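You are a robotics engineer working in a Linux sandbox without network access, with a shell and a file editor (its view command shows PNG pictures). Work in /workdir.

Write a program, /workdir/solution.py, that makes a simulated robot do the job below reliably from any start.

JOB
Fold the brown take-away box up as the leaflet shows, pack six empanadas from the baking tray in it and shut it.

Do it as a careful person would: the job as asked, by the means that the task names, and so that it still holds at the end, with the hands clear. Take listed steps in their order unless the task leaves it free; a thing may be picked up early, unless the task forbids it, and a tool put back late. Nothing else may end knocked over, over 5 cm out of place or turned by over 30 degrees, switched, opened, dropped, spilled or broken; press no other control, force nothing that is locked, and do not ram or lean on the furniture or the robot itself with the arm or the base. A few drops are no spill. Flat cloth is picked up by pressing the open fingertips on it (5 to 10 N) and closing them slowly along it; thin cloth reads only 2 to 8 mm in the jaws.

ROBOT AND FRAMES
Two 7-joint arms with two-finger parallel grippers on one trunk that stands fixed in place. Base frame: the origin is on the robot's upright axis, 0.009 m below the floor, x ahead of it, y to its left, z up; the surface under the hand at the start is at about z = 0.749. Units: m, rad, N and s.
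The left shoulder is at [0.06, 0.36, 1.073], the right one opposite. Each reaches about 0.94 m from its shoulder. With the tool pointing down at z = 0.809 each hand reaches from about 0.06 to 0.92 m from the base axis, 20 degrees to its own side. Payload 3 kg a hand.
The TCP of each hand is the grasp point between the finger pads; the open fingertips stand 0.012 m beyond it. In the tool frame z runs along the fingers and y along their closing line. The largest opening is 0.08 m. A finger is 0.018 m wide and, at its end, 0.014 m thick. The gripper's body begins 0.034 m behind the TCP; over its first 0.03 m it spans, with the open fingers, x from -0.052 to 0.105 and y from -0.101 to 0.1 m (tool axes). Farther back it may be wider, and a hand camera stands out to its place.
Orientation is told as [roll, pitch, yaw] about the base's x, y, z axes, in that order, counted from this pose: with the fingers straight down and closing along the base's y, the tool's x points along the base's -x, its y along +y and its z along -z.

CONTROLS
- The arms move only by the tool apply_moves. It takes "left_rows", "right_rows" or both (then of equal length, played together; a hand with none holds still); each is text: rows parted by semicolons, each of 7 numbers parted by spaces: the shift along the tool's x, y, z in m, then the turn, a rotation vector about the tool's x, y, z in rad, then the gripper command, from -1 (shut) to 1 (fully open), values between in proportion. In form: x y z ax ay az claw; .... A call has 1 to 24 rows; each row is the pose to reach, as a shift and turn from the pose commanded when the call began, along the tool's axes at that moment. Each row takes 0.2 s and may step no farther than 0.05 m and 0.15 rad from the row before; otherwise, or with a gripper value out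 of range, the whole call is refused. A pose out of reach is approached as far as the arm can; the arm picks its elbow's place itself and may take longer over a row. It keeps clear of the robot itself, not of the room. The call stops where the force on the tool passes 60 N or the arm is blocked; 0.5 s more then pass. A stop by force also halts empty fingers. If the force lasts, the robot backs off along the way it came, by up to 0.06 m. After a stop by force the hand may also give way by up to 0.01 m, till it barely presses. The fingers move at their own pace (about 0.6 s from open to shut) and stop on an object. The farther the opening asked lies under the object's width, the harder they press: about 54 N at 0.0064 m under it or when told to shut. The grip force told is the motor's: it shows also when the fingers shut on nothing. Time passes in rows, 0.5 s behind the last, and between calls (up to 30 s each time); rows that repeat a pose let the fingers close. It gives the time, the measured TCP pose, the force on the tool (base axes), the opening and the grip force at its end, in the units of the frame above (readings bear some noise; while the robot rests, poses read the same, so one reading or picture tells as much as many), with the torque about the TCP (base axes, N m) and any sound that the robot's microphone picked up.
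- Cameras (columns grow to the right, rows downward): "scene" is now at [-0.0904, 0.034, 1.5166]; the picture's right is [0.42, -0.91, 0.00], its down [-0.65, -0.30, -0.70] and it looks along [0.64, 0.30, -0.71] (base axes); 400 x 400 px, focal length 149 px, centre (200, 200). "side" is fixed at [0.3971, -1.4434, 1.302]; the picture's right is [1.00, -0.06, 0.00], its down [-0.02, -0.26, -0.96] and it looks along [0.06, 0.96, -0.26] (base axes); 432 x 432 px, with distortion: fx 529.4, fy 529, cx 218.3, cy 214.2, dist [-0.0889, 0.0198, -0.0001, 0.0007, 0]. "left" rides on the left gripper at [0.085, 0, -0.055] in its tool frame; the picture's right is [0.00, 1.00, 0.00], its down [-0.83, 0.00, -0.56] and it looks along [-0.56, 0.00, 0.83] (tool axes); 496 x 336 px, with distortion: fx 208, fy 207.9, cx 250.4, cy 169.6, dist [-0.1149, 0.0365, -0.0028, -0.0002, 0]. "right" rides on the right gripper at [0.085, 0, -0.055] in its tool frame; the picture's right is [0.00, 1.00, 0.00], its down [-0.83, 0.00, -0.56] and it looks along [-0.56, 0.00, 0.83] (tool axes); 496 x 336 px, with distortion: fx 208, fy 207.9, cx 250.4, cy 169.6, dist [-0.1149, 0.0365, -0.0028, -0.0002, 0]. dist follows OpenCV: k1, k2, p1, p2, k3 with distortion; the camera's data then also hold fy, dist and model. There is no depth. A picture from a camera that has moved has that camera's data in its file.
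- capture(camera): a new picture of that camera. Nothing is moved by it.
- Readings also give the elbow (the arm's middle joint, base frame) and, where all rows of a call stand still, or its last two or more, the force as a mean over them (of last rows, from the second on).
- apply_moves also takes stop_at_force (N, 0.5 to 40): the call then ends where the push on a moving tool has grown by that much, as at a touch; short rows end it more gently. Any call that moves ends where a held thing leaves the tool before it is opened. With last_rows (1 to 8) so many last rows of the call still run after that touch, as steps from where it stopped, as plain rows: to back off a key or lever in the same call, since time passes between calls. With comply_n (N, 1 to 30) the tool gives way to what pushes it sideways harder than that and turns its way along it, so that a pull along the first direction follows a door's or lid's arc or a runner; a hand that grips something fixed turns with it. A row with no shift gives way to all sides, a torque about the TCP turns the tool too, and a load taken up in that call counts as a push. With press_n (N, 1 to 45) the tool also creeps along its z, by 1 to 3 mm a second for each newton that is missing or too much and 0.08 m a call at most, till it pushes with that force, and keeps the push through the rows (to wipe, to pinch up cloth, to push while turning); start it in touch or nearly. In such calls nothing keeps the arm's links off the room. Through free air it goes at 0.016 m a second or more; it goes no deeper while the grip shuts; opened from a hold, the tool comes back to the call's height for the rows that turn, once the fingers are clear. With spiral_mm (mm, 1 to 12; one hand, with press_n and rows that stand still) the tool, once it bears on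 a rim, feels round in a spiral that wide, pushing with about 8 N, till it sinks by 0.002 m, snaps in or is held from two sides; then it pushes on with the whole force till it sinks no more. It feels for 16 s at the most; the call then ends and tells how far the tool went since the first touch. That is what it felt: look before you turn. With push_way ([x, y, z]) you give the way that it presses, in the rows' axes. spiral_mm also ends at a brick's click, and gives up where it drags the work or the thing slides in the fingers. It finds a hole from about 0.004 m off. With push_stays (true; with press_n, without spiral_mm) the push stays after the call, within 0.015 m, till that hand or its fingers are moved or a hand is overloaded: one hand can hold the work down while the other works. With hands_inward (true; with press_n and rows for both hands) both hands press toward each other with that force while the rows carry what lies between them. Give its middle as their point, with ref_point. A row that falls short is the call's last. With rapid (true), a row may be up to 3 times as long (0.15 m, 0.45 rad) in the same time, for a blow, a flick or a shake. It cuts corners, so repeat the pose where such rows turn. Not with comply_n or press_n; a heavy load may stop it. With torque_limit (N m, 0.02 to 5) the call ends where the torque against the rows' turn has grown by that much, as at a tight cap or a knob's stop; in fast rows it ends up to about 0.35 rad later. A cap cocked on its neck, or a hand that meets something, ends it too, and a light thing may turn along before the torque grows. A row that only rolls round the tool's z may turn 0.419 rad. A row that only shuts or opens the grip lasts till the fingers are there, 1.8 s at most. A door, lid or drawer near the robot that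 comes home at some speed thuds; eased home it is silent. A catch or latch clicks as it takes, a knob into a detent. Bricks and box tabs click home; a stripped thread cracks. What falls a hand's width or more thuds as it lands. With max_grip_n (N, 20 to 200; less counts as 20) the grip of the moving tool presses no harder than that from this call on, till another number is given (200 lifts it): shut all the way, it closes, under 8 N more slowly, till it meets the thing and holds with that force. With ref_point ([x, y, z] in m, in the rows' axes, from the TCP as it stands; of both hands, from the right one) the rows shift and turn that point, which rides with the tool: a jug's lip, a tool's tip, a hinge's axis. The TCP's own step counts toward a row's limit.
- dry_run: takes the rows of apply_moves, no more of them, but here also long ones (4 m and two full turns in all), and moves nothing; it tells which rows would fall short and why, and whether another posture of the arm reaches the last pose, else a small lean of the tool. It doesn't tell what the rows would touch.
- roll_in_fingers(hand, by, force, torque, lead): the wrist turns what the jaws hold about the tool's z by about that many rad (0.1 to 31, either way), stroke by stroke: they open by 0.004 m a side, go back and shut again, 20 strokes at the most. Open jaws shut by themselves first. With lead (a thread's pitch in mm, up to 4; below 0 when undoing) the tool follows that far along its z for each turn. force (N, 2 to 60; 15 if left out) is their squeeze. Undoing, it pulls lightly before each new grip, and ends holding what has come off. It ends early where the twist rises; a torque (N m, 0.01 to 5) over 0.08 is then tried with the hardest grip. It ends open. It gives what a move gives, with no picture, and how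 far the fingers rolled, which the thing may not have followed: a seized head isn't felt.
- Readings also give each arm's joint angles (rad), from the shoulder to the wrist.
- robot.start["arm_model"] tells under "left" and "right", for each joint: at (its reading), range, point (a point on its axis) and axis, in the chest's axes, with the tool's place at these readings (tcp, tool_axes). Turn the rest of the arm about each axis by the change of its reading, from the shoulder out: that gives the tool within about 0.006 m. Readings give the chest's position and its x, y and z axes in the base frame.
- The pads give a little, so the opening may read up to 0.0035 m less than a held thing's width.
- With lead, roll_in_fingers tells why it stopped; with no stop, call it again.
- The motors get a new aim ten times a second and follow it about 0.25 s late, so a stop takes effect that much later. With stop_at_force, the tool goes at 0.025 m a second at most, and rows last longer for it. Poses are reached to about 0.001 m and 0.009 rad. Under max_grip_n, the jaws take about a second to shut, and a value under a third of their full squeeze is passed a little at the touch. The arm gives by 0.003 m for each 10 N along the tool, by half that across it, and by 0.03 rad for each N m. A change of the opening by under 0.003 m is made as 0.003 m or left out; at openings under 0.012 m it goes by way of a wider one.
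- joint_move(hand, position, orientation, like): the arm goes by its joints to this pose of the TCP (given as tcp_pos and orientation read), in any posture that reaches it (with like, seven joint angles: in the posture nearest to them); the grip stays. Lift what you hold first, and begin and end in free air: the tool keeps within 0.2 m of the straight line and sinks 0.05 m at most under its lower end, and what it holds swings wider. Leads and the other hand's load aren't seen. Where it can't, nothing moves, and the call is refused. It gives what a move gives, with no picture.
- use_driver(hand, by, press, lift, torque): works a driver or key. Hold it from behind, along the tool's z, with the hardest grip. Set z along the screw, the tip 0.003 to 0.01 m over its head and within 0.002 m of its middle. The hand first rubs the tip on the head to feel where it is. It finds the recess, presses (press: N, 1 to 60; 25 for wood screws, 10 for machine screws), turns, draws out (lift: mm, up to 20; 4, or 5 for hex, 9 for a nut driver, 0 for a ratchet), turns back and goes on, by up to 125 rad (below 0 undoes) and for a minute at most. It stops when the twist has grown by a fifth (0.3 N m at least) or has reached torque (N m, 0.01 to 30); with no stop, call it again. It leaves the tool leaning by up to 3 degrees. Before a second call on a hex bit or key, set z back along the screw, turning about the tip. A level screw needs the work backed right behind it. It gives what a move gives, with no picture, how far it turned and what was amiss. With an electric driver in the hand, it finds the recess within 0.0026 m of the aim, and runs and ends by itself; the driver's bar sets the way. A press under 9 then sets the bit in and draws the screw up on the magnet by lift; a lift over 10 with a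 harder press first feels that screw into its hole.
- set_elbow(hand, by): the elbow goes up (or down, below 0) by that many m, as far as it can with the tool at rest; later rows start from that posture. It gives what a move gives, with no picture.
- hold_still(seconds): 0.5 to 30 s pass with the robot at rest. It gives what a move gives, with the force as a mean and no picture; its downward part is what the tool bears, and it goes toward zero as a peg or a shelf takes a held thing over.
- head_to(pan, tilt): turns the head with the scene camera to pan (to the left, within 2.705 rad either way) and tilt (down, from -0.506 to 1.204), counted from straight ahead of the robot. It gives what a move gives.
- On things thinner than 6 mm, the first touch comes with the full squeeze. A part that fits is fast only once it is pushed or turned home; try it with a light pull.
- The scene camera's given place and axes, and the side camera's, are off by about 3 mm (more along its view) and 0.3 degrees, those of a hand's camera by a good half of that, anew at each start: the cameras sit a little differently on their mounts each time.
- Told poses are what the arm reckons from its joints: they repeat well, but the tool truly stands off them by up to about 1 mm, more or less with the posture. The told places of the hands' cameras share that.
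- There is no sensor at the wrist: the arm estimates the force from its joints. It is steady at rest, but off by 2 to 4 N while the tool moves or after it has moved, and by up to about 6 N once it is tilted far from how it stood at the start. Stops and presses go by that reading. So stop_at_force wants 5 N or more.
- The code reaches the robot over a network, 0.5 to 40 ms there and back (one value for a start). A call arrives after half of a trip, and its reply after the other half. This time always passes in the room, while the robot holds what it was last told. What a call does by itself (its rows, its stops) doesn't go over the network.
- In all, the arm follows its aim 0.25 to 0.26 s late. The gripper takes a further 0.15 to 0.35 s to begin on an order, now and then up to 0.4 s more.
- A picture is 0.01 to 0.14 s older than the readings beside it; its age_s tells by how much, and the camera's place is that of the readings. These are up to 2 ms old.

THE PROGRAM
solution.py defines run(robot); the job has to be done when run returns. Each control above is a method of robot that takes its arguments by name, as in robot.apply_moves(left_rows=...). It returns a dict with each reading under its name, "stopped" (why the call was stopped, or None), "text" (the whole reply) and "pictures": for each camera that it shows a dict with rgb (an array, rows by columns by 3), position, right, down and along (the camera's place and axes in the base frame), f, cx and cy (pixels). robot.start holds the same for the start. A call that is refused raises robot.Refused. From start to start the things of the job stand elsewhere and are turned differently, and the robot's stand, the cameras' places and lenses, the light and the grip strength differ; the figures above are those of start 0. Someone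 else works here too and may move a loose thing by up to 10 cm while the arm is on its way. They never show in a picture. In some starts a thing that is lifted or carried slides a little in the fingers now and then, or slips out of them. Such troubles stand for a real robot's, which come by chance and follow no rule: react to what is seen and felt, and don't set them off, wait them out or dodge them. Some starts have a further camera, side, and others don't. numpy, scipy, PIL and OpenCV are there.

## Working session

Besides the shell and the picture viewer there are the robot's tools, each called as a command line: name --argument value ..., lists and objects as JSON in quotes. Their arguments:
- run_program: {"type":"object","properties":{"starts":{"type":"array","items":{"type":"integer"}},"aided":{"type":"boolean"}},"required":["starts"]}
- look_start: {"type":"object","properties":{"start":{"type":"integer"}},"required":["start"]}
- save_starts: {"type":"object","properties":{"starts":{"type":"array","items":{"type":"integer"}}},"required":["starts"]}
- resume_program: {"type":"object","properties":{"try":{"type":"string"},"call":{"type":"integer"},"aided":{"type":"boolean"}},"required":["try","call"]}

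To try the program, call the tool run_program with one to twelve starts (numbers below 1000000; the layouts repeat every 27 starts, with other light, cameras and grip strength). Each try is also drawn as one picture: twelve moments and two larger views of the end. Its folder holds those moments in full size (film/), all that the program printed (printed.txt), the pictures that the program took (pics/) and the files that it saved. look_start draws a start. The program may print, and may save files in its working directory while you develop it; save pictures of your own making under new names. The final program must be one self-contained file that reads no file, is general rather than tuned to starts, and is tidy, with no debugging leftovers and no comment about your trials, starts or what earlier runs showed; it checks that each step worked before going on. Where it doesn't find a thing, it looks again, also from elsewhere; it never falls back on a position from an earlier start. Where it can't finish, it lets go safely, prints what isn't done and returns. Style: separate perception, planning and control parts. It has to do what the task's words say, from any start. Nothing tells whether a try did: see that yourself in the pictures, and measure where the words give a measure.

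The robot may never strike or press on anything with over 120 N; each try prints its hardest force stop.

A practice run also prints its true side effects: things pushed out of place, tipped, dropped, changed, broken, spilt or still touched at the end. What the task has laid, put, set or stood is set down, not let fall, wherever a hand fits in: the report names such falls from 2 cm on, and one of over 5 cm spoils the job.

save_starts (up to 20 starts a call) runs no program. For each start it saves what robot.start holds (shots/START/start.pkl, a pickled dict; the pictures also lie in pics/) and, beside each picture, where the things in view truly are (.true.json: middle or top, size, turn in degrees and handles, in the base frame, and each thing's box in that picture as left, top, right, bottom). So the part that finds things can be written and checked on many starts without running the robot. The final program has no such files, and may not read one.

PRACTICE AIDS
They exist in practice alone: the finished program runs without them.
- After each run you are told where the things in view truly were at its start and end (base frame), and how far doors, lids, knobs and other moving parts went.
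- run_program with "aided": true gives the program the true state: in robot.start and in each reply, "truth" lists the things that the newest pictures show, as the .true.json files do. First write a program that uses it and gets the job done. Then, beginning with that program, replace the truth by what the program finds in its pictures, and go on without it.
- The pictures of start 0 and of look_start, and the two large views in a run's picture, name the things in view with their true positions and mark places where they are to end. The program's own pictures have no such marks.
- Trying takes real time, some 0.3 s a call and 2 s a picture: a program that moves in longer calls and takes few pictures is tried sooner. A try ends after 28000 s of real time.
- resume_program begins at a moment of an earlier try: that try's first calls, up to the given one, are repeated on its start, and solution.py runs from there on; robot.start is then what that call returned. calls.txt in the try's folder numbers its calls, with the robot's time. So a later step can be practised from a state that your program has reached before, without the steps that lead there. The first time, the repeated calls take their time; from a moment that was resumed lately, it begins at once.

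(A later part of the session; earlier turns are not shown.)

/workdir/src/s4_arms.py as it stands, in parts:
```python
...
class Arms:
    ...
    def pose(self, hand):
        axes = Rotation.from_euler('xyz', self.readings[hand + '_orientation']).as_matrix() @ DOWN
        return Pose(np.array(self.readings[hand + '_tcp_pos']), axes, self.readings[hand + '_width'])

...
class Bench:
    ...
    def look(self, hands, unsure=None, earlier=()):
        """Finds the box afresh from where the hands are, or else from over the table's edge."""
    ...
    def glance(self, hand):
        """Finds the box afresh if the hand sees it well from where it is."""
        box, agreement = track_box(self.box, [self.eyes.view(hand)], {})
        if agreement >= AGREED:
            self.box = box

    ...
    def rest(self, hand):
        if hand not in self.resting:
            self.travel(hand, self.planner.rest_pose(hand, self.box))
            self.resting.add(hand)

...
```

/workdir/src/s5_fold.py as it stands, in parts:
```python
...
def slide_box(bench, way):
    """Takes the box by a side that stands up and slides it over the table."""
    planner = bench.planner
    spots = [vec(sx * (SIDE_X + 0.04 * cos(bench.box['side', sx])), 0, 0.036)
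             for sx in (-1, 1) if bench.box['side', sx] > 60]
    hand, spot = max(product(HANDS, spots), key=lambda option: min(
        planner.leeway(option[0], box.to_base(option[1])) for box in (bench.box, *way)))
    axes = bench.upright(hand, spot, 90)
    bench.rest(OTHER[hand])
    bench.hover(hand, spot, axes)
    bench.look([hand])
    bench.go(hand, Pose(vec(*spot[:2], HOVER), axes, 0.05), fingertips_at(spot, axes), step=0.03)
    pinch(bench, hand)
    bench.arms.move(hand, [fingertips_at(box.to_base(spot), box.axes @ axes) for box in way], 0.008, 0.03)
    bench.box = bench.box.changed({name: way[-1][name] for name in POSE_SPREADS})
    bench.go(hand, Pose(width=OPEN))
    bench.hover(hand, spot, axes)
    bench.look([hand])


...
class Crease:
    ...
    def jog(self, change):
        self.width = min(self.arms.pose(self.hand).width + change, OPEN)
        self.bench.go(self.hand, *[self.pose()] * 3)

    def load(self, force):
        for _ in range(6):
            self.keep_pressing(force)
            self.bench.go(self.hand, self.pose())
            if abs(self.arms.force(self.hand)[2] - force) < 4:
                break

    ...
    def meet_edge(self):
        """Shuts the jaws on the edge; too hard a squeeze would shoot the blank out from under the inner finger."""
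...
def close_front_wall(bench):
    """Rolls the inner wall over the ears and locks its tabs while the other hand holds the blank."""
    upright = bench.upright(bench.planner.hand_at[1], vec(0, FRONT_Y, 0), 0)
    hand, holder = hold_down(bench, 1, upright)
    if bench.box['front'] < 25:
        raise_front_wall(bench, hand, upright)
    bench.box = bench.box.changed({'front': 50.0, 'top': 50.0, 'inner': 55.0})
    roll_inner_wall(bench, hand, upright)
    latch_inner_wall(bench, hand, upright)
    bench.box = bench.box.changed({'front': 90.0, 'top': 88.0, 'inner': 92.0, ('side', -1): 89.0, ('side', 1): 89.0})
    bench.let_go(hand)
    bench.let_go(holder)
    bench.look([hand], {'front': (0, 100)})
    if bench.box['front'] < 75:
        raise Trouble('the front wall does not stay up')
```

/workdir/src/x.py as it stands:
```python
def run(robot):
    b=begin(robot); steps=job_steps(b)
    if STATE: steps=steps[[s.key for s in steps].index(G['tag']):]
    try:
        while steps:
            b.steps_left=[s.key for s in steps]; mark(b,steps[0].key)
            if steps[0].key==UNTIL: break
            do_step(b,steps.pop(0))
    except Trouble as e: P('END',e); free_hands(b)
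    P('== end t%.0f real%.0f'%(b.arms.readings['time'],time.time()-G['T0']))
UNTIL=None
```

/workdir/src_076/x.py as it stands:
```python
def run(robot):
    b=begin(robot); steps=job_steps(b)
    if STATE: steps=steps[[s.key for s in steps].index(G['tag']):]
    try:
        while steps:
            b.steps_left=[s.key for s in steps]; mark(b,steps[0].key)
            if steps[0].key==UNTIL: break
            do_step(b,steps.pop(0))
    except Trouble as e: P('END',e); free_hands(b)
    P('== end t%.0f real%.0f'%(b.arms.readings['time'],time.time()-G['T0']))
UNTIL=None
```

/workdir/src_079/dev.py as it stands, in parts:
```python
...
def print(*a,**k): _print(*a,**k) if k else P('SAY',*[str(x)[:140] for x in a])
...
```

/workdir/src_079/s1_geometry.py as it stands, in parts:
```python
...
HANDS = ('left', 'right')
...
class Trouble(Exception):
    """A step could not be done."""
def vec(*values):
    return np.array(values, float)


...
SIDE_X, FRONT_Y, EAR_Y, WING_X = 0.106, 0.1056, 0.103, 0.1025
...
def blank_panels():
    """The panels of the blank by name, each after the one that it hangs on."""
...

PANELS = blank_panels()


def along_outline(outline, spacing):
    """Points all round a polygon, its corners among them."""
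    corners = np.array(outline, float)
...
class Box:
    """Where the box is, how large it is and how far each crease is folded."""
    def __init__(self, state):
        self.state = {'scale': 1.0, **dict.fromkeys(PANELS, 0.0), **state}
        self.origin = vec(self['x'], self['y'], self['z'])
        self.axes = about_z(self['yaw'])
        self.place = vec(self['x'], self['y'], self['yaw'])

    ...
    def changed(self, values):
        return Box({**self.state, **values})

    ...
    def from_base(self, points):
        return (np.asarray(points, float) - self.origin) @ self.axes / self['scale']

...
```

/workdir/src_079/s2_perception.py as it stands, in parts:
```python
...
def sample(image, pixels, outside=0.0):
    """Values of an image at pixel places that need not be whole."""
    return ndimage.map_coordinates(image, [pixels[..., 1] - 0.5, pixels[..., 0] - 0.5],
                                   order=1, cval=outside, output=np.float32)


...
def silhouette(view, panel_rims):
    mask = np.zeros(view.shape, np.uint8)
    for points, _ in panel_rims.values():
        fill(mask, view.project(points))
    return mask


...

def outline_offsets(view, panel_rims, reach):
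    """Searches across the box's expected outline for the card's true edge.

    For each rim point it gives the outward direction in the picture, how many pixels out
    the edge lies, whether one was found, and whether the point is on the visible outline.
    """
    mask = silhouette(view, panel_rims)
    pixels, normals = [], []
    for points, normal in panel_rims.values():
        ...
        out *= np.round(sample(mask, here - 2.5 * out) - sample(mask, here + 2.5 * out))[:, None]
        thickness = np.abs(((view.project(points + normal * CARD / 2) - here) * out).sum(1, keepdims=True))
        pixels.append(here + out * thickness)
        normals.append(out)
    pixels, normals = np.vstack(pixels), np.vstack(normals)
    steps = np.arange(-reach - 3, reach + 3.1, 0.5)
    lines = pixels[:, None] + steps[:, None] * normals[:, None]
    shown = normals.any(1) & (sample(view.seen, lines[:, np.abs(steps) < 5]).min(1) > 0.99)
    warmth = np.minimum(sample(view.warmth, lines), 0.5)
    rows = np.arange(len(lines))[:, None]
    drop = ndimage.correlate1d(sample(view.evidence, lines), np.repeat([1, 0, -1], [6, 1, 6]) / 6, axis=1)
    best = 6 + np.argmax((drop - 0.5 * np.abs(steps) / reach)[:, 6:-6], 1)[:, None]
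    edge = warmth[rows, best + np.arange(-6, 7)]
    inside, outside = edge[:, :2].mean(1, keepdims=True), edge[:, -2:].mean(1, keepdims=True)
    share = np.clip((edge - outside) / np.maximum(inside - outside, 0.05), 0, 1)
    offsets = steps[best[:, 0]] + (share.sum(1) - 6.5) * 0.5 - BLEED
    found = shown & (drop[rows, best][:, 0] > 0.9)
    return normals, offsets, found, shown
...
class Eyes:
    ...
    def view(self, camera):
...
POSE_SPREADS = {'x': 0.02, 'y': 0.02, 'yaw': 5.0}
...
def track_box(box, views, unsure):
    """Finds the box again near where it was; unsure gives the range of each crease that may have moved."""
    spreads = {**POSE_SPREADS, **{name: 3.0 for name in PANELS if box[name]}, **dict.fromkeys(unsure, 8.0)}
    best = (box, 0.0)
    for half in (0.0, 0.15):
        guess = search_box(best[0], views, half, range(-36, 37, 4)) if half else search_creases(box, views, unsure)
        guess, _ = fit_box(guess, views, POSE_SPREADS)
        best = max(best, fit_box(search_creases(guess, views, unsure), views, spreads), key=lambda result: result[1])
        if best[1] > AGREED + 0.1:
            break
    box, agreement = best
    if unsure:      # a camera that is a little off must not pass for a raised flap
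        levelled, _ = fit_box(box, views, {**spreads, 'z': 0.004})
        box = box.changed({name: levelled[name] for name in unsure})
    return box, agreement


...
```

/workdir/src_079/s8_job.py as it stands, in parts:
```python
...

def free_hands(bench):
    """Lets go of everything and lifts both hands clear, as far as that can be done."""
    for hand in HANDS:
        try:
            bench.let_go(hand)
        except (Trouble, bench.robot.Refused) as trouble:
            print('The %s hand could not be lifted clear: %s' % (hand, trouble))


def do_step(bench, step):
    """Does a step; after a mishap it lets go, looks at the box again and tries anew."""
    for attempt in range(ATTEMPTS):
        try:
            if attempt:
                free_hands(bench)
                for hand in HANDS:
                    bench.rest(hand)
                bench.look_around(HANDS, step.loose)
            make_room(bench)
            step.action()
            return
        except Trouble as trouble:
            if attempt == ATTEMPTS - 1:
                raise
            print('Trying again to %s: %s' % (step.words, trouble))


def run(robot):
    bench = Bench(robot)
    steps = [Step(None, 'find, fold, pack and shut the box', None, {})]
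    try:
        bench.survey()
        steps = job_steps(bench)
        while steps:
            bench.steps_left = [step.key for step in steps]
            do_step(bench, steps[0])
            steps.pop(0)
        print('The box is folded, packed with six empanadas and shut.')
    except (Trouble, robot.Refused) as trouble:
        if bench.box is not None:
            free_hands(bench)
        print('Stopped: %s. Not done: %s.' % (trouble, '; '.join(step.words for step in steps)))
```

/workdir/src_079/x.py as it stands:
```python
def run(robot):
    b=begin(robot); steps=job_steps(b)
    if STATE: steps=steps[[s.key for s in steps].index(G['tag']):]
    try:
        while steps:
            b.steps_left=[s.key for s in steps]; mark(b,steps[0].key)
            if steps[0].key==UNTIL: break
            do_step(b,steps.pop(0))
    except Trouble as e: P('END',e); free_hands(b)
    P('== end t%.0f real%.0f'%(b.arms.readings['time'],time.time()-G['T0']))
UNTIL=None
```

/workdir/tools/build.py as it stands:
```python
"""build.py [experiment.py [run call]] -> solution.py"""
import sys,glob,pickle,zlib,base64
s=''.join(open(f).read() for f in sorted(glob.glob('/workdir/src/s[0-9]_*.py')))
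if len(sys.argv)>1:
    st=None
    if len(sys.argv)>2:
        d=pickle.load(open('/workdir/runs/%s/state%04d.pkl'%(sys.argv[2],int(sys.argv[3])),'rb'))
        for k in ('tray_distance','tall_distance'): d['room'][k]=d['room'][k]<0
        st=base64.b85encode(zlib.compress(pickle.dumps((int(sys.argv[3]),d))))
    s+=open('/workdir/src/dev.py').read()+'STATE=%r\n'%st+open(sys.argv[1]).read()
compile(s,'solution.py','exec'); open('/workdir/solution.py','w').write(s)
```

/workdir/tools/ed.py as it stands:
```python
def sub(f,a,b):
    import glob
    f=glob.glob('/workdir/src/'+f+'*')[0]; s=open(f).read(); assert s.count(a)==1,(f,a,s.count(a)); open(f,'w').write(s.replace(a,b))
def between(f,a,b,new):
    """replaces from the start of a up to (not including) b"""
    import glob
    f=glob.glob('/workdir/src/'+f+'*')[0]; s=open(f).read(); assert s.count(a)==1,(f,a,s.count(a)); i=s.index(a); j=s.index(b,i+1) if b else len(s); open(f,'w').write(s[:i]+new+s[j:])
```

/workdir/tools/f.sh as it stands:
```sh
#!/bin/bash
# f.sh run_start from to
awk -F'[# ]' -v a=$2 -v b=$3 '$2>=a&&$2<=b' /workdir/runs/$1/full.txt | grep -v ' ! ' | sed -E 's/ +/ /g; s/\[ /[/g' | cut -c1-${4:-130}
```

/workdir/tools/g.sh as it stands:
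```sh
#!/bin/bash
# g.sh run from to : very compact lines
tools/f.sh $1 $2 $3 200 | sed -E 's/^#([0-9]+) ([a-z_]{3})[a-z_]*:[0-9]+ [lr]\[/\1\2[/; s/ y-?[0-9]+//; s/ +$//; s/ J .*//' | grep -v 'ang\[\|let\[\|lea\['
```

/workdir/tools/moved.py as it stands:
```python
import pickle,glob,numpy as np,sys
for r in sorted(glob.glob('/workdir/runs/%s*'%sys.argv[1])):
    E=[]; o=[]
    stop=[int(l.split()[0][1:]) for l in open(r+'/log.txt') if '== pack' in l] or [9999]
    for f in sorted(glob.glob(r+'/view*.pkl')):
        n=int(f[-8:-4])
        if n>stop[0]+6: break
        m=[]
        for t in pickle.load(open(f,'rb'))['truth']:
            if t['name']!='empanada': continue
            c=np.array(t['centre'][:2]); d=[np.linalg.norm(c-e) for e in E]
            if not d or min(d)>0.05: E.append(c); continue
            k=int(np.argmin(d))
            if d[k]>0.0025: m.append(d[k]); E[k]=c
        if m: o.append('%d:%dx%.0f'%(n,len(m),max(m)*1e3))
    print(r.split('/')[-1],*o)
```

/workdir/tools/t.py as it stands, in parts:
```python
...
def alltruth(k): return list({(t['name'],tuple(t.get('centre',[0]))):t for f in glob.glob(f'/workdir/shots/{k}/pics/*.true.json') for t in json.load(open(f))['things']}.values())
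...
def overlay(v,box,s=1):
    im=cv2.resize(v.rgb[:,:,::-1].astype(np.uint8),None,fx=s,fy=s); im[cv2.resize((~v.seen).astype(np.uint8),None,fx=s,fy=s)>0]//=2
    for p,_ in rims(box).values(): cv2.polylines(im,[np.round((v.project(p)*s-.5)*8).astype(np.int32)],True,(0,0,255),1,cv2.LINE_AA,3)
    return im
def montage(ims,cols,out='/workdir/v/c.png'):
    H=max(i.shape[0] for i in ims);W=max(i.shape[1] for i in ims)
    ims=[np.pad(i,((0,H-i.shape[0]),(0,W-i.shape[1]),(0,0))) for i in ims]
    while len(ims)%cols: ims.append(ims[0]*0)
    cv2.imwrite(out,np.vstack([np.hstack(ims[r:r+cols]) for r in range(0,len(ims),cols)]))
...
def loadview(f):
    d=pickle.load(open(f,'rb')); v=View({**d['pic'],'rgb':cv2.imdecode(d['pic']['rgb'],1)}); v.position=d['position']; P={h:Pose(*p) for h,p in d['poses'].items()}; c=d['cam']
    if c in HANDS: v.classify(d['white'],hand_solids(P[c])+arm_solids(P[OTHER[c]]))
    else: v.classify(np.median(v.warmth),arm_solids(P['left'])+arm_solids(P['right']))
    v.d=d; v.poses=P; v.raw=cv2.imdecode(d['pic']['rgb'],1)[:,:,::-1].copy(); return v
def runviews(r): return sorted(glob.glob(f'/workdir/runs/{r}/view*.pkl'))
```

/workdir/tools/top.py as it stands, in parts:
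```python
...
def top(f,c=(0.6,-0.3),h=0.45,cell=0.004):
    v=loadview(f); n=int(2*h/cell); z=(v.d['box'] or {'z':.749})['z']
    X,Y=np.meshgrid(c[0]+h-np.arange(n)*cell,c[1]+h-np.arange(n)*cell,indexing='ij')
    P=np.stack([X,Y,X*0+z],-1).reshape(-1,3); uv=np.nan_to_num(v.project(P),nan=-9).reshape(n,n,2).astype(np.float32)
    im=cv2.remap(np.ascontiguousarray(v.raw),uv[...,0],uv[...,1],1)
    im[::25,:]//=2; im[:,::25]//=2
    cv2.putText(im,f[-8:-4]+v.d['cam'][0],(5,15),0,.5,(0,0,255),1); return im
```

```bash
cd /workdir && cat > /tmp/e.py <<'EOF'
exec(open('/workdir/tools/ed.py').read())
sub('s2','''def outline_offsets(view, panel_rims, reach):''','''def edge_on(view, panel_rims):
    """The pixels round those panels that show so narrow that their foot can't be told from their top."""
    narrow = {name: (points, normal) for name, (points, normal) in panel_rims.items()
              if abs((view.position - points[0]) @ normal) < 0.22 * (view.position - points[0])[2]}
    return cv2.dilate(silhouette(view, narrow), np.ones((9, 9)))


def outline_offsets(view, panel_rims, reach):''')
sub('s2','''    warmth = np.minimum(sample(view.warmth, lines), 0.5)
''','''    heights = np.vstack([points for points, _ in panel_rims.values()])[:, 2]
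    shown &= (heights > heights.min() + 0.01) | (sample(edge_on(view, panel_rims), pixels) == 0)
    warmth = np.minimum(sample(view.warmth, lines), 0.5)
''')
EOF
python /tmp/e.py; export OMP_NUM_THREADS=1 OPENBLAS_NUM_THREADS=1; time python tools/replay.py '07[569]*'
```

```text
688 agree 0.951 rms [1.07 1.5  0.33 3.1  2.23 1.73]
075  0 270 0.95 [-1  6  0 -1  2  2]
075  0 703 0.88 [-1 -1 -1  2  0 -8]
075 17 340 0.79 [-1  6  0 -5  1  1]
075 17 632 0.87 [-1  1  0  1  2 -7]
075  5 444 0.88 [-1  1 -1  1  3 -6]
076 12 560 0.86 [-1  1  0 -4  1 -7]
076  3 572 0.69 [-1  3  0 -2  1  0]
076  7 356 0.96 [-1  2  0  0  1 -8]
076  7 372 0.84 [-1  1  0  0  2 -7]
079  1 497 0.88 [ 2  1  1  0  1 -7]
079 12 260 0.90 [-1 -2  0 -2 -6 -6]
079 12 620 0.89 [ 0  1  0 -6  1 -7]
079 12 845 0.87 [-1  0  1 -4  1 -6]
079  2 537 0.92 [ 1  8  0 -1  0  0]
079  2 806 0.79 [ 0  2  0 -1  3 -6]
079  3 544 0.90 [ 0 -6  0  4  1  0]
079  3 664 0.90 [ 1 -6  0 -7  0  0]
079  3 670 0.95 [-1 -7 -1 -9  1  0]
real	2m29.024s
user	4m53.545s
sys	0m0.626s
```

```bash
cd /workdir && cat > /tmp/a.py <<'EOF'
exec(open('/workdir/tools/t.py').read())
ims=[]
for r,n in (('079_start3',544),('079_start3',670),('079_start2',537),('076_start3',572)):
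    v=loadview('/workdir/runs/%s/view%04d.pkl'%(r,n)); p=Box(v.d['box']); b,a=track_box(p,[v],{}); T=[t for t in v.d['truth'] if t['name']=='brown take-away box'][0]
    print(r,n,a,p.from_base(T['centre'])*1e3,b.from_base(T['centre'])*1e3,round(b['front']))
    ims.append(overlay(v,b))
montage(ims,2)
EOF
python /tmp/a.py; grep -E ' look|slid' runs/079_start3/log.txt | awk -F'[# ]' '$2>520&&$2<700' | sed -E 's/ +/ /g' | cut -c1-90
```

```text
079_start3 544 0.8978102189781022 [ 0.64   -7.0024  2.1808] [ 0.4886 -5.5506  2.1808] 95
079_start3 670 0.9477611940298507 [-0.7029 -8.7657  2.1808] [-0.7087 -6.7617  2.1808] 96
079_start2 537 0.9795918367346939 [-2.1668  3.1853  1.3821] [3.8035 2.6187 1.3821] 0
076_start3 572 0.695 [-0.5488 -3.529   2.2881] [-0.6801  2.5955  2.2881] 93
#532 look 0.97 d[ 0 -4 1] y0 fro 92(90) S- 89(77)
#537 look 0.91 d[-2 -6 1] y0
#544 look 0.95 d[-1 -6 1] y0
#544 slid to [ 0.4351 -0.1822] 11 miss [ 2. -0.] 0.3
#548 look 0.96 d[1 0 1] y0 W- 2(0)
#582 look 0.98 d[0 0 1] y-0 W- 12(10)
#648 look 0.97 d[ 0 -1 1] y0 W- 41(41)
#662 look 0.97 d[ 0 -1 1] y0 W- 56(56)
#664 look 0.96 d[-1 -8 1] y-0
#670 look 0.96 d[-2 -7 1] y-1 S- 78(89)
#670 slid to [ 0.4266 -0.1612] 7 miss [ 1. -1.] 0.7
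#674 look 0.94 d[0 0 1] y-0 W+ -1(0)
```

View /workdir/v/c.png

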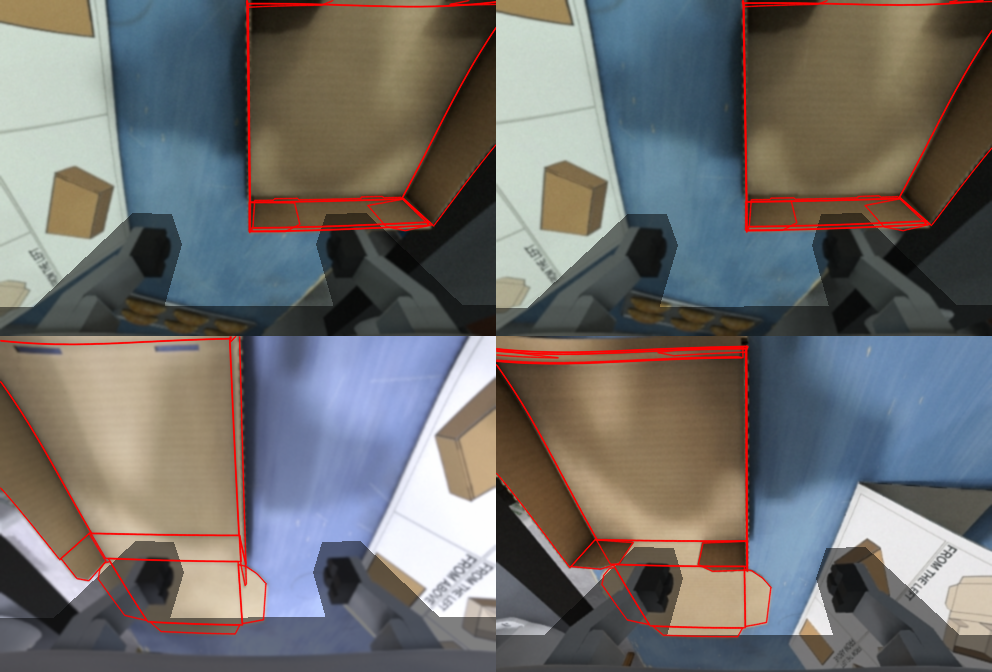

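```bash
cd /workdir && cat > /tmp/e.py <<'EOF'
exec(open('/workdir/tools/ed.py').read())
sub('s1','''PANELS = blank_panels()
''','''PANELS = blank_panels()
# The creases that can no longer move once the front wall is locked.
LOCKED = {'front': 89.7, 'top': 83.0, 'inner': 97.0, ('side', -1): 89.3, ('side', 1): 89.3,
          ('ear', -1, 1): 90.0, ('ear', 1, 1): 90.0}
''')
sub('s1',"{'scale': 1.0, **dict","{'scale': 1.0, 'locked': (), **dict")
sub('s2',"""    spreads = {**POSE_SPREADS, **{name: 3.0 for name in PANELS if box[name]}, **dict.fromkeys(unsure, 8.0)}
""","""    springy = [name for name in PANELS if box[name] and name not in box['locked']]
    spreads = {**POSE_SPREADS, **dict.fromkeys(springy, 3.0), **dict.fromkeys(unsure, 8.0)}
""")
sub('s5',"bench.box = bench.box.changed({'front': 90.0, 'top': 88.0, 'inner': 92.0, ('side', -1): 89.0, ('side', 1): 89.0})","bench.box = bench.box.changed(LOCKED)")
sub('s5',"""        raise Trouble('the front wall does not stay up')
""","""        raise Trouble('the front wall does not stay up')
    bench.box = bench.box.changed({**LOCKED, 'locked': tuple(LOCKED)})
    bench.glance(hand)
""")
EOF
python /tmp/e.py; tools/l.sh 7 | sed -n '/079_start12/,/079_start2$/p' | cut -c1-330 | grep -v ' look 0'; python tools/moved.py 079_start12 | cut -c1-200 | head
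```

```text
--- 079_start12
1.0000 d[-1 0 0] y0  |#8side,-1 -1 8 34 80 |#151side,1 slid [ 0.47 -0.31] -8  -2 -4 -5 -3 S+:6(12) 33
#1204 SAY Trying again to fold the flap of the lid up: a flap does not stay up 88 |#1217pack in0(1)+ in1(2)+ in2 in2+ in3+ in4~
#1341 pick False r0.87 W43.3 w43.0 g2.7 z10.7 in4+ in5 in5
#1435 pick False r0.89 W43.5 w32.8 g0.1 z9.0 in5
#1446 pick False r0.91 W43.4 w79.7 g0.0 z72.0 in5
#1457 pick False r0.90 W43.5 w79.7 g0.0 z73.7 in5
#1464 SAY Trying again to pack the empanadas: only 5 empanadas are in the box in5 in5
#1491 pick False r0.90 W43.3 w79.7 g0.2 z70.0 in5
#1502 pick False r0.90 W43.1 w79.7 g0.1 z73.2 in5
#1513 pick False r0.90 W43.4 w79.7 g0.1 z71.2 in5
#1520 SAY Trying again to pack the empanadas: only 5 empanadas are in the box in5
#1592 pick False r0.90 W43.5 w33.3 g0.0 z8.7 in5
#1603 pick False r0.91 W43.4 w80.0 g0.1 z73.4 in5
#1614 pick False r0.91 W43.4 w80.0 g0.0 z73.4 in5
#1621 END only 5 empanadas are in the box |#1623 end t2293 real2303
--- 079_start2
079_start12 418:6x10
```

```bash
cd /workdir && tools/l.sh 7 | sed -n '/079_start12/,/079_start2$/p' | sed -n 5p | cut -c1-700; cat > /tmp/a.py <<'EOF'
exec(open('/workdir/tools/t.py').read())
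last=None
for f in runviews('079_start12'):
    d=pickle.load(open(f,'rb')); T=[t for t in d['truth'] if t['name']=='baking tray']
    if T:
        c=np.array(T[0]['centre'])
        if last is None or np.linalg.norm(c-last)>0.002: print(f[-8:-4],c,T[0]['yaw'],T[0].get('size')); last=c
for k in range(0,49):
    if not os.path.exists(f'/workdir/shots/{k}'): continue
    E=[t for t in alltruth(k) if t['name']=='empanada']
    r=sorted(round(float(min(np.hypot(t['centre'][0]-0.06,t['centre'][1]-s*0.36) for s in (-1,1))),2) for t in E)
    if r and r[-1]>0.78: print(k,r)
EOF
python /tmp/a.py; cat tools/top.py | head -20
```

```text
#356 look 0.86 d[-14  -3   0] y-0 slid [ 0.49 -0.26] 1  |#382ears,-1 |#409 slid [ 0.46 -0.32] -8  2 2 2 17 37 slid [ 0.46 -0.32] -8  36 75 |#620front~~ CLICK#662 92 |#666wing,-1 1 11 39 60 |#795wing,1
1223 [ 0.781 -0.062  0.753] -47.0 [0.18, 0.313, 0.009]
1281 [ 0.783 -0.061  0.753] -47.0 [0.18, 0.313, 0.009]
1378 [ 0.784 -0.059  0.753] -47.0 [0.18, 0.313, 0.009]
1442 [ 0.786 -0.058  0.753] -47.0 [0.18, 0.313, 0.009]
1599 [ 0.794 -0.052  0.753] -47.0 [0.18, 0.313, 0.009]
6 [0.57, 0.59, 0.69, 0.7, 0.8, 0.81]
7 [0.61, 0.65, 0.7, 0.74, 0.81, 0.84]
12 [0.66, 0.69, 0.76, 0.79, 0.83, 0.88]
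19 [0.6, 0.66, 0.68, 0.73, 0.77, 0.81]
33 [0.57, 0.59, 0.69, 0.7, 0.8, 0.81]
34 [0.61, 0.65, 0.71, 0.74, 0.81, 0.84]
39 [0.66, 0.69, 0.76, 0.79, 0.83, 0.88]
46 [0.6, 0.66, 0.68, 0.73, 0.76, 0.81]
exec(open('/workdir/tools/t.py').read())
def top(f,c=(0.6,-0.3),h=0.45,cell=0.004):
    v=loadview(f); n=int(2*h/cell); z=(v.d['box'] or {'z':.749})['z']
    X,Y=np.meshgrid(c[0]+h-np.arange(n)*cell,c[1]+h-np.arange(n)*cell,indexing='ij')
    P=np.stack([X,Y,X*0+z],-1).reshape(-1,3); uv=np.nan_to_num(v.project(P),nan=-9).reshape(n,n,2).astype(np.float32)
    im=cv2.remap(np.ascontiguousarray(v.raw),uv[...,0],uv[...,1],1)
    im[::25,:]//=2; im[:,::25]//=2
    cv2.putText(im,f[-8:-4]+v.d['cam'][0],(5,15),0,.5,(0,0,255),1); return im
```

```bash
cd /workdir && cat > /tmp/a.py <<'EOF'
exec(open('/workdir/tools/top.py').read())
print([ (t['centre'],t['yaw']) for t in alltruth(12) if t['name']=='baking tray'])
fs=runviews('079_start12'); ns=[int(f[-8:-4]) for f in fs]; print([n for n in ns if n<20 or 340<n<440 or 600<n<680 or 950<n<1230])
for f in fs:
    d=pickle.load(open(f,'rb')); E=[t['centre'][:2] for t in d['truth'] if t['name']=='empanada']
    if E and int(f[-8:-4])<1230: print(f[-8:-4],max(E)[0] if len(E)==6 else '',min(E,key=lambda e:e[1]),end='; ')
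EOF
python /tmp/a.py | cut -c1-1500; grep -E 'slid' runs/079_start12/log.txt | cut -c1-80
```

```text
[]
[1, 2, 3, 7, 8, 11, 13, 346, 348, 350, 356, 359, 363, 372, 381, 385, 389, 399, 408, 412, 418, 420, 422, 438, 601, 617, 620, 624, 628, 666, 669, 671, 951, 953, 970, 972, 989, 991, 1007, 1009, 1025, 1027, 1041, 1043, 1060, 1062, 1077, 1079, 1117, 1119, 1190, 1192, 1211, 1212, 1215, 1217, 1219, 1220, 1223, 1225]
0001 0.874 [0.725, -0.161]; 0002 0.874 [0.725, -0.161]; 0003 0.874 [0.725, -0.161]; 0007 0.874 [0.725, -0.161]; 0008 0.874 [0.725, -0.161]; 0011 0.874 [0.725, -0.161]; 0013 0.874 [0.725, -0.161]; 0058 0.874 [0.725, -0.161]; 0061 0.874 [0.725, -0.161]; 0130 0.874 [0.725, -0.161]; 0133 0.874 [0.725, -0.161]; 0148 0.874 [0.725, -0.161]; 0151 0.874 [0.725, -0.161]; 0153 0.874 [0.725, -0.161]; 0159 0.874 [0.725, -0.161]; 0161 0.874 [0.725, -0.161]; 0163 0.874 [0.725, -0.161]; 0178 0.874 [0.725, -0.161]; 0180 0.874 [0.725, -0.161]; 0195 0.874 [0.725, -0.161]; 0197 0.874 [0.725, -0.161]; 0213 0.874 [0.725, -0.161]; 0215 0.874 [0.725, -0.161]; 0258 0.874 [0.725, -0.161]; 0260 0.874 [0.725, -0.161]; 0327 0.874 [0.725, -0.161]; 0330 0.874 [0.725, -0.161]; 0346 0.874 [0.725, -0.161]; 0348 0.874 [0.725, -0.161]; 0350 0.874 [0.725, -0.161]; 0356 0.874 [0.725, -0.161]; 0359 0.874 [0.725, -0.161]; 0363 0.874 [0.725, -0.161]; 0372 0.874 [0.725, -0.161]; 0381 0.875 [0.726, -0.161]; 0385 0.875 [0.726, -0.161]; 0389 0.875 [0.726, -0.161]; 0399 0.876 [0.727, -0.161]; 0408 0.876 [0.727, -0.161]; 0412 0.876 [0.727, -0.161]; 0418 0.882 [0.735, -0.161]; 0420 0.882 [0.735, -0.161]; 0422 0.882 [0.735, -0.161]; 0438 0.882 [0.735, -0.161]; 0440 0.882 [0.735, -0.161]; 0455 0.882 [0.735, -0.161]; 0458 0.882 [0.735, -0.161]; 0520 0.882 [0.735, -0.161]; 0523 0.882 [0.735, -0.161]; 0586 0.882 [0.735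, -0.161]; 0589 0.882 [0.735, -0.161]; 0591 0.882 [0.735, -0.161]; 0597 0.882 [0.735, -0.161]; 0599 0.882 [0.73
#159 slid to [ 0.4729 -0.3152] -8 miss [-5.  2.] -0.2
#356 slid to [ 0.4915 -0.2617] 1 miss [14.  4.] -0.2
#418 slid to [ 0.4655 -0.3221] -8 miss [ 9. -2.] 0.0
#597 slid to [ 0.4637 -0.3235] -8 miss [8. 3.] -0.2
#803 slid to [ 0.4675 -0.3127] -10 miss [2. 1.] 0.3
```

```bash
cd /workdir && cat > /tmp/e.py <<'EOF'
exec(open('/workdir/tools/ed.py').read())
between('s5','    spots = [vec(sx * (SIDE_X + 0.04','    hand, spot = max(',"""    spots = [vec(sx * SIDE_X, 0, 0.036) for sx in (-1, 1) if bench.box['side', sx] > 60]
""")
between('s8','def free_hands','def do_step','''def free_hands(bench):
    """Lets go of everything and takes both hands out of the way, as far as that can be done."""
    for action, hand in product((bench.let_go, bench.rest), HANDS):
        try:
            action(hand)
        except (Trouble, bench.robot.Refused) as trouble:
            print('The %s hand could not be taken away: %s' % (hand, trouble))


''')
sub('s8','''                for hand in HANDS:
                    bench.rest(hand)
''','')
sub('s8','if bench.box is not None:','if bench.steps_left:')
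EOF
python /tmp/e.py; cat tools/lifts.py; python tools/lifts.py 079 2>&1 | cut -c1-200 | head -50
```

```text
import sys,re,glob
for f in [f for a in sys.argv[1:] for f in sorted(glob.glob('/workdir/runs/%s*/full.txt'%a))]:
    print(f.split('/')[-2]); cur=None; out=[]
    for l in open(f):
        m=re.match(r'#(\d+) look.* (S[-+]|W[-+]|top|fla) (-?\d+)\((-?\d+)\)',l)
        if m:
            if cur and cur['rows'] and cur['a']<6 and cur['n']==m[2]:
                R=cur['rows']; k=next((i for i,r in enumerate(R) if r[0]=='lift_edge'),None)
                if k:
                    st=[r for r in R if r[0]=='stand_on_']; lv=[r for r in R[:k] if r[0]=='stand'][-1]
                    last=[r for r in R if r[0]=='lift_edge'][-1]
                    out.append('%s#%s lv%.1f n%d t%.1f Fx%d g%s>%d %s%.0f=%s'%(m[2],cur['c'],abs(lv[1]),len(st),abs(R[k-1][1]),R[k-1][4],'/'.join(str(r[3]) for r in R[:k] if r[0]=='jog' and r[3]>1),R[k][3],'ok' if last[3]>2 else 'OFF',abs(last[1]),m[3]))
            cur=dict(c=m[1],n=m[2],a=int(m[3]),rows=[])
        m=re.match(r'#\d+ (\w+):\d+ [lr]\[.*?\] t(-?[\d.]+) F\[(.*?)\] w([\d.]+)/[\d.]+ g(\d+)',l)
        if m and cur: F=list(map(int,m[3].split())); cur['rows'].append((m[1],float(m[2]),float(m[4]),int(m[5]),F[0] if cur['n'][0] in 'SW' else F[1]))
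    print('; '.join(out))
079_start1
S-#14 lv1.4 n5 t1.3 Fx-5 g7>8 ok16=6; S+#170 lv1.4 n2 t1.3 Fx-3 g7/12>1 OFF0=-0; S+#189 lv1.4 n3 t1.3 Fx-1 g5/7>0 OFF0=-0; S+#208 lv1.4 n3 t1.3 Fx-3 g3/12>3 OFF10=-0; S+#233 lv1.4 n3 t1.3 Fx-1 g2/4/13
079_start12
S-#13 lv1.4 n5 t1.3 Fx-8 g5/8>8 ok15=8; S+#163 lv1.3 n3 t1.2 Fx-2 g6/8>1 OFF0=-4; S+#180 lv1.3 n3 t1.2 Fx0 g5/9>0 OFF0=-5; S+#197 lv1.4 n4 t1.2 Fx1 g6/8>1 OFF1=-3; S+#215 lv1.4 n2 t1.3 Fx1 g3/2/2/6/7/
079_start2
S-#14 lv1.4 n6 t1.4 Fx-7 g9>9 OFF7=1; S-#38 lv1.4 n5 t1.5 Fx-8 g3/14>14 OFF10=-2; S-#66 lv1.4 n6 t1.4 Fx-8 g12>12 OFF7=-3; S-#89 lv1.4 n6 t1.4 Fx-8 g3/14>14 OFF9=-1; S-#113 lv1.4 n6 t1.4 Fx-6 g8>8 OFF
079_start26
S-#14 lv1.4 n5 t1.3 Fx-7 g5/6/7>2 OFF0=-1; S-#34 lv1.4 n6 t1.3 Fx-11 g2/4/7/9>7 ok15=8; S+#182 lv1.4 n2 t1.3 Fx1 g3/4/5/5>4 ok18=13; top#381 lv1.3 n5 t1.2 Fx6 g3/6/8>5 ok27=15; W-#575 lv1.3 n5 t1.2 Fx
079_start3
S-#14 lv1.4 n4 t1.3 Fx-4 g3/3/7/7>7 ok17=13; S+#155 lv1.4 n4 t1.4 Fx2 g2/4/9>8 ok18=11; top#343 lv1.3 n4 t1.3 Fx4 g8>7 ok27=15; W-#548 lv1.3 n4 t1.3 Fx-6 g6>6 ok13=12; W+#674 lv1.3 n3 t1.3 Fx-4 g4/9>4
079_start4
S+#14 lv1.3 n2 t1.3 Fx0 g2/2/4/10>9 ok18=12; S-#138 lv1.4 n4 t1.4 Fx-5 g2/3/9>9 ok17=8; top#320 lv1.4 n3 t1.3 Fx8 g2/4/10>10 ok26=11; W+#510 lv1.3 n3 t1.2 Fx0 g4/10>10 ok15=12; W-#635 lv1.4 n4 t1.3 Fx
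```

```bash
cd /workdir && python tools/lifts.py 075 076 079 > /tmp/l.txt; python - <<'EOF'
import re,collections
cat=collections.Counter()
for l in open('/tmp/l.txt'):
    if l.startswith('0'): print('\n'+l.strip()[:3]+l.strip()[9:].rjust(3),end=' '); continue
    last=None
    for it in l.strip().split('; '):
        m=re.match(r'(\S+)#(\d+) lv\S+ n(\d) t(\S+) Fx(-?\d+) g(\S*)>(\d+) (ok|OFF)(\d+)=(-?\d+)',it)
        if not m: continue
        if m[1]!=last: print('|'+m[1],end=':'); last=m[1]
        c='.' if m[8]=='ok' and int(m[10])>4 else 'o' if m[8]=='ok' else '0' if int(m[9])<3 else 'x' if int(m[10])<5 else 'y'
        cat[c]+=1; print(c,end='')
print(cat)
EOF
tools/g.sh 079_start12 163 178 | cut -c1-90; tools/g.sh 079_start2 14 36 | cut -c1-90
```

```text
075  0 |S-:..|S+:x.|top:ooooooooo.|W-:.|W+:y|fla:.
075 12 |S-:.|S+:.
075 17 |S-:.|S+:000.|top:o0.|W-:.|W+:0.|fla:.
075  5 |S-:.|S+:0.|top:o.|W-:.|W+:.|fla:.
076 12 |S-:.|S+:.|top:00.|W-:.|W+:0.|fla:00.
076 13 |S-:.|S+:.|top:.|W-:.|W+:0.|fla:.
076 19 |S-:.|S+:0.|top:.|W-:.|W+:.|fla:.
076 26 |S-:.|S+:0.|top:.|W-:.|W+:.|fla:.
076  3 |S-:.|S+:00.|top:.|W-:.
076  7 |S-:.|S+:.|top:.|W-:.|W+:.|fla:.
079  1 |S-:.|S+:00x.|top:.
079 12 |S-:.|S+:000.|top:00.|W-:.|W+:.0|fla:0000000.
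079  2 |S-:xxxxxxxy.|S+:x00.|top:xxy|W-:xxx.|W+:0.|fla:x.
079 26 |S-:0.|S+:.|top:.|W-:.|W+:.|fla:.
079  3 |S-:.|S+:.|top:.|W-:.|W+:.|fla:000.
079  4 |S+:.|S-:.|top:.|W+:.|W-:.|fla:.Counter({'.': 86, '0': 38, 'x': 16, 'o': 11, 'y': 3})
#163 look 0.89 d[-2 -3 0] S+ -2(0)
164sta[124 -1 19] t1.6 F[1 -1 0] w80.0/79.0 g0
165sta[124 -1 13] t1.3 F[-6 -4 22] w79.8/79.0 g0
166loa[124 -1 13] t1.3 F[-7 -4 25] w79.8/79.0 g0
167sta[124 -1 13] t1.2 F[-1 -3 20] w80.0/79.0 g0
168sta[124 -1 13] t0.9 F[0 -1 23] w80.0/79.0 g0
169sta[124 -1 13] t1.3 F[-3 -2 25] w80.0/79.0 g0
170jog[124 -1 13] t1.3 F[-1 -2 27] w78.9/77.0 g6 d[-1 -3 0]
171loa[124 -1 13] t1.2 F[-2 -3 29] w78.9/77.0 g6
172loa[124 -1 13] t1.2 F[-3 -3 34] w78.8/77.0 g6
173loa[124 -1 13] t1.2 F[-5 -4 38] w78.8/77.0 g6
174jog[124 -1 13] t1.2 F[-2 -4 38] w78.7/75.8 g8
175lif[123 -1 14] t-0.2 F[-1 -3 35] w76.0/75.8 g1
#14 look 0.98 d[0 -1 0] S- -2(0)
15sta[-123 0 19] t1.9 F[-1 0 0] w80.0/79.0 g0
16sta[-123 1 13] t1.4 F[-9 2 29] w80.0/79.0 g0
17loa[-123 1 13] t1.4 F[-6 2 29] w80.0/79.0 g0
18sta[-123 0 13] t1.4 F[-4 3 23] w79.8/79.0 g0
19sta[-122 0 13] t1.3 F[-4 1 24] w79.5/79.0 g0
20sta[-122 0 13] t1.3 F[-5 2 24] w79.5/79.0 g0
21sta[-122 0 13] t1.2 F[-5 2 24] w79.5/79.0 g0
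22sta[-122 0 14] t1.1 F[-3 1 24] w79.8/79.0 g0
23sta[-122 0 13] t1.3 F[-3 1 27] w79.8/79.0 g0
24jog[-121 0 14] t1.3 F[-5 0 26] w76.6/76.8 g0
25jog[-121 0 13] t1.4 F[-6 1 27] w75.4/73.6 g9
26loa[-121 0 13] t1.4 F[-8 1 30] w75.4/73.6 g9
27loa[-121 0 13] t1.4 F[-6 1 34] w75.4/73.6 g9
28loa[-121 0 13] t1.4 F[-7 2 39] w75.4/73.6 g9
29lif[-121 0 15] t-0.3 F[-4 2 34] w75.4/73.6 g9 S-=2
30jog[-121 0 15] t-0.3 F[-8 2 35] w75.1/72.4 g15
31lif[-120 0 16] t-3.0 F[-5 2 36] w75.1/72.4 g15 S-=6
32lif[-119 0 18] t-5.7 F[-7 2 39] w74.8/72.4 g13 S-=10
33lif[-118 0 19] t-7.2 F[-2 1 36] w71.9/72.4 g0 S-=0
```

```bash
cd /workdir && cat > tools/lifts2.py <<'EOF'
import sys,re,glob,numpy as np
D=[]
for f in [f for a in sys.argv[1:] for f in sorted(glob.glob('/workdir/runs/%s*/full.txt'%a))]:
    cur=None
    for l in open(f):
        m=re.match(r'#(\d+) look.* (S[-+]|W[-+]|top|fla) (-?\d+)\((-?\d+)\)',l)
        if m:
            if cur and cur['rows'] and cur['a']<6:
                R=cur['rows']; k=next((i for i,r in enumerate(R) if r[0]=='lift_edge'),None)
                if k:
                    last=[r for r in R if r[0]=='lift_edge'][-1]
                    c='0' if last[3]<=2 and abs(last[1])<3 else 'x' if last[3]<=2 else '.'
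                    js=[r for r in R[:k] if r[0]=='jog']; first=next((i for i,r in enumerate(js) if r[3]>1),9)
                    D.append((c,f.split('/')[-2][2:3]+'_'+f.split('/')[-2][9:],cur['n'],cur['c'],first,R[k-1][2],R[k-1][3],R[k-1][0][:1],R[k-1][5],R[k-1][4]*np.sign(1 if cur['n'] in('S+','W+','top') else -1),abs(R[k-1][1]),sum(r[0]=='stand_on_' for r in R)))
            cur=dict(c=m[1],n=m[2],a=int(m[3]),rows=[])
        m=re.match(r'#\d+ (\w+):\d+ [lr]\[.*?\] t(-?[\d.]+) F\[(.*?)\] w([\d.]+)/[\d.]+ g(\d+)',l)
        if m and cur: F=list(map(int,m[3].split())); cur['rows'].append((m[1],float(m[2]),float(m[4]),int(m[5]),F[0] if cur['n'][0] in 'SW' else F[1],F[2]))
for c in '0x.':
    S=[d for d in D if d[0]==c]; print(c,len(S))
    if not S: continue
    for n,i in (('firstjog',4),('w',5),('g',6),('Fz',8),('Fout',9),('t',10),('n',11)): print('  ',n,np.percentile([d[i] for d in S],[5,25,50,75,95]).round(1))
    print('   jog just before',np.mean([d[7]=='j' for d in S]).round(2))
for lo,hi in ((60,73),(73,74),(74,75),(75,76),(76,77),(77,78),(78,81)):
    S=[d[0] for d in D if lo<=d[5]<hi]; print(lo,hi,{c:S.count(c) for c in '0x.'})
for lo,hi in ((0,6),(6,8),(8,10),(10,12),(12,30)):
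    S=[d[0] for d in D if lo<=d[6]<hi]; print('g',lo,hi,{c:S.count(c) for c in '0x.'})
for n in range(1,8):
    S=[d[0] for d in D if d[11]==n]; print('n',n,{c:S.count(c) for c in '0x.'})
for lo,hi in ((-20,-4),(-4,-2),(-2,0),(0,2),(2,4),(4,20)):
    S=[d[0] for d in D if lo<=d[9]<hi]; print('Fout',lo,hi,{c:S.count(c) for c in '0x.'})
EOF
python tools/lifts2.py 071 075 076 079
```

```text
0 38
   firstjog [0. 0. 0. 0. 0.]
   w [74.8 77.7 78.1 78.7 79. ]
   g [ 6.   7.2  8.   8.8 11.1]
   Fz [35.  36.  37.  38.  38.2]
   Fout [-3.  -1.  -1.   1.   3.1]
   t [1.2 1.2 1.2 1.3 1.3]
   n [2. 2. 3. 4. 5.]
   jog just before 0.97
x 25
   firstjog [0. 0. 1. 1. 1.]
   w [72.6 73.3 74.5 75.7 76.6]
   g [ 9.4 12.  12.  14.  19.2]
   Fz [36.  36.  37.  38.  40.8]
   Fout [-2.6  4.   6.   8.   9.8]
   t [1.2 1.3 1.4 1.4 1.4]
   n [2.2 3.  5.  6.  6.8]
   jog just before 0.6
. 100
   firstjog [0. 0. 0. 1. 1.]
   w [73.2 74.6 75.3 76.2 77.8]
   g [ 6.  8. 10. 13. 16.]
   Fz [35. 36. 37. 38. 39.]
   Fout [-2.   1.8  5.   7.   9. ]
   t [1.2 1.2 1.3 1.3 1.4]
   n [2. 3. 4. 5. 6.]
   jog just before 0.73
60 73 {'0': 1, 'x': 4, '.': 4}
73 74 {'0': 1, 'x': 7, '.': 8}
74 75 {'0': 0, 'x': 3, '.': 27}
75 76 {'0': 1, 'x': 6, '.': 26}
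76 77 {'0': 5, 'x': 5, '.': 22}
77 78 {'0': 6, 'x': 0, '.': 9}
78 81 {'0': 24, 'x': 0, '.': 4}
g 0 6 {'0': 1, 'x': 0, '.': 3}
g 6 8 {'0': 9, 'x': 0, '.': 13}
g 8 10 {'0': 24, 'x': 2, '.': 33}
g 10 12 {'0': 2, 'x': 4, '.': 17}
g 12 30 {'0': 2, 'x': 19, '.': 34}
n 1 {'0': 0, 'x': 0, '.': 0}
n 2 {'0': 12, 'x': 2, '.': 14}
n 3 {'0': 10, 'x': 6, '.': 20}
n 4 {'0': 13, 'x': 4, '.': 31}
n 5 {'0': 3, 'x': 6, '.': 25}
n 6 {'0': 0, 'x': 5, '.': 8}
n 7 {'0': 0, 'x': 2, '.': 1}
Fout -20 -4 {'0': 0, 'x': 0, '.': 1}
Fout -4 -2 {'0': 4, 'x': 2, '.': 1}
Fout -2 0 {'0': 16, 'x': 2, '.': 9}
Fout 0 2 {'0': 9, 'x': 1, '.': 14}
Fout 2 4 {'0': 7, 'x': 1, '.': 15}
Fout 4 20 {'0': 2, 'x': 19, '.': 60}
```

```bash
cd /workdir && python - <<'EOF'
import re
f='runs/079_start2/full.txt'; o=''
for l in open(f):
    m=re.match(r'#(\d+) look.* (S[-+]|W[-+]|top|fla) (-?\d+)\((-?\d+)\)',l)
    if m:
        if o and a<6 and len(o)>30: print(o)
        o=m[2]+m[1]; a=int(m[3])
    m=re.match(r'#\d+ (lift_edge|jog):\d+ [lr]\[.*?\] t(-?[\d.]+) F\[(.*?)\] w([\d.]+)/[\d.]+ g(\d+)',l)
    if m: o+=' j%s'%m[5] if m[1]=='jog' else ' %d:%s'%(abs(float(m[2])),m[5])
EOF
```

```text
S-14 j0 j9 0:9 j15 3:15 5:13 7:0
S-38 j0 j3 j14 0:14 2:14 5:12 8:10 j13 10:0
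S-66 j0 j12 0:12 2:11 5:9 j15 7:0
S-89 j3 j14 0:14 2:13 5:11 7:11 8:0
S-113 j0 j8 0:8 j15 3:14 5:13 7:12 8:0
S-138 j0 j6 j15 0:15 3:14 6:12 7:0
S-164 j0 j11 0:10 j15 2:14 5:12 6:11 8:10 j16 9:11 11:0
S-193 j0 j5 j14 0:14 2:12 5:12 8:9 j14 9:13 11:11 12:9 j12 14:11 15:0
S-223 j0 j3 j14 0:12 2:11 5:9 j14 8:12 9:10 j12 11:10 j12 13:10 j11 14:9 j13 15:10 15:9
S+344 j1 j0 j11 0:10 3:9 j14 6:12 9:10 j13 10:11 12:10 j12 13:10 j13 15:0
S+416 j2 j5 j6 j5 0:2 j14 3:12 6:11 9:9 j12 10:11 11:10 j12 13:10 j11 15:10 j13 16:11 18:9 18:9
top597 j2 j2 j12 0:11 3:10 j14 6:12 9:9 j13 10:11 11:10 13:9 j13 14:0
top626 j0 j6 j12 0:12 3:11 6:10 j15 7:13 9:10 j13 10:12 11:12 13:9 j13 14:0
top657 j0 j4 j11 0:10 j16 3:13 5:11 8:9 j14 9:12 11:11 12:9 j11 13:10 j12 15:9 j16 17:14 18:12 20:11 21:8 j14 23:13 24:0
W-879 j0 j3 j12 0:12 2:10 j15 5:13 8:0
W-901 j0 j4 j11 0:11 3:10 j15 5:14 8:0
W-923 j0 j8 j12 0:12 2:11 5:9 j15 8:13 9:0
W-946 j0 j9 0:8 j15 3:13 5:12 7:10 j15 8:13 10:11 11:9 j13 12:10 13:10
W+1064 j6 j9 0:7 j14 3:13 6:12 9:8 j13 10:11 12:9 j12 13:9 j12 15:8 15:8
fla1271 j4 j12 0:10 j14 3:12 6:9 j12 9:8 j12 10:0
fla1298 j1 j6 j10 0:10 j14 2:12 5:10 j14 8:9 j14 9:12 11:8 j13 12:9 j12 14:10 14:8
```

```bash
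cd /workdir && cat > /tmp/e.py <<'EOF'
exec(open('/workdir/tools/ed.py').read())
between('s5','    def meet_edge(self):','    def lift_edge','''    def meet_edge(self):
        """Shuts the jaws on the edge, firmly enough to drag the outer finger over the table.

        Too hard a squeeze would shoot the blank out from under the inner finger.
        """
        arms, hand = self.arms, self.hand
        for ease in (0.004, 0.005, 0):
            for _ in range(12):
                grip, strain = arms.grip(hand), arms.pose(hand).width - self.width
                if grip > 9.5:
                    break
                self.jog(-np.clip(11.5 * strain / grip, 0.003, 0.0055) if grip > 3 and strain > 0.0018 else -0.003)
            if arms.grip(hand) < 24 or not ease:
                return
            self.jog(ease)

''')
EOF
python /tmp/e.py; python tools/build.py src/x.py
```

```text
(no output)
```

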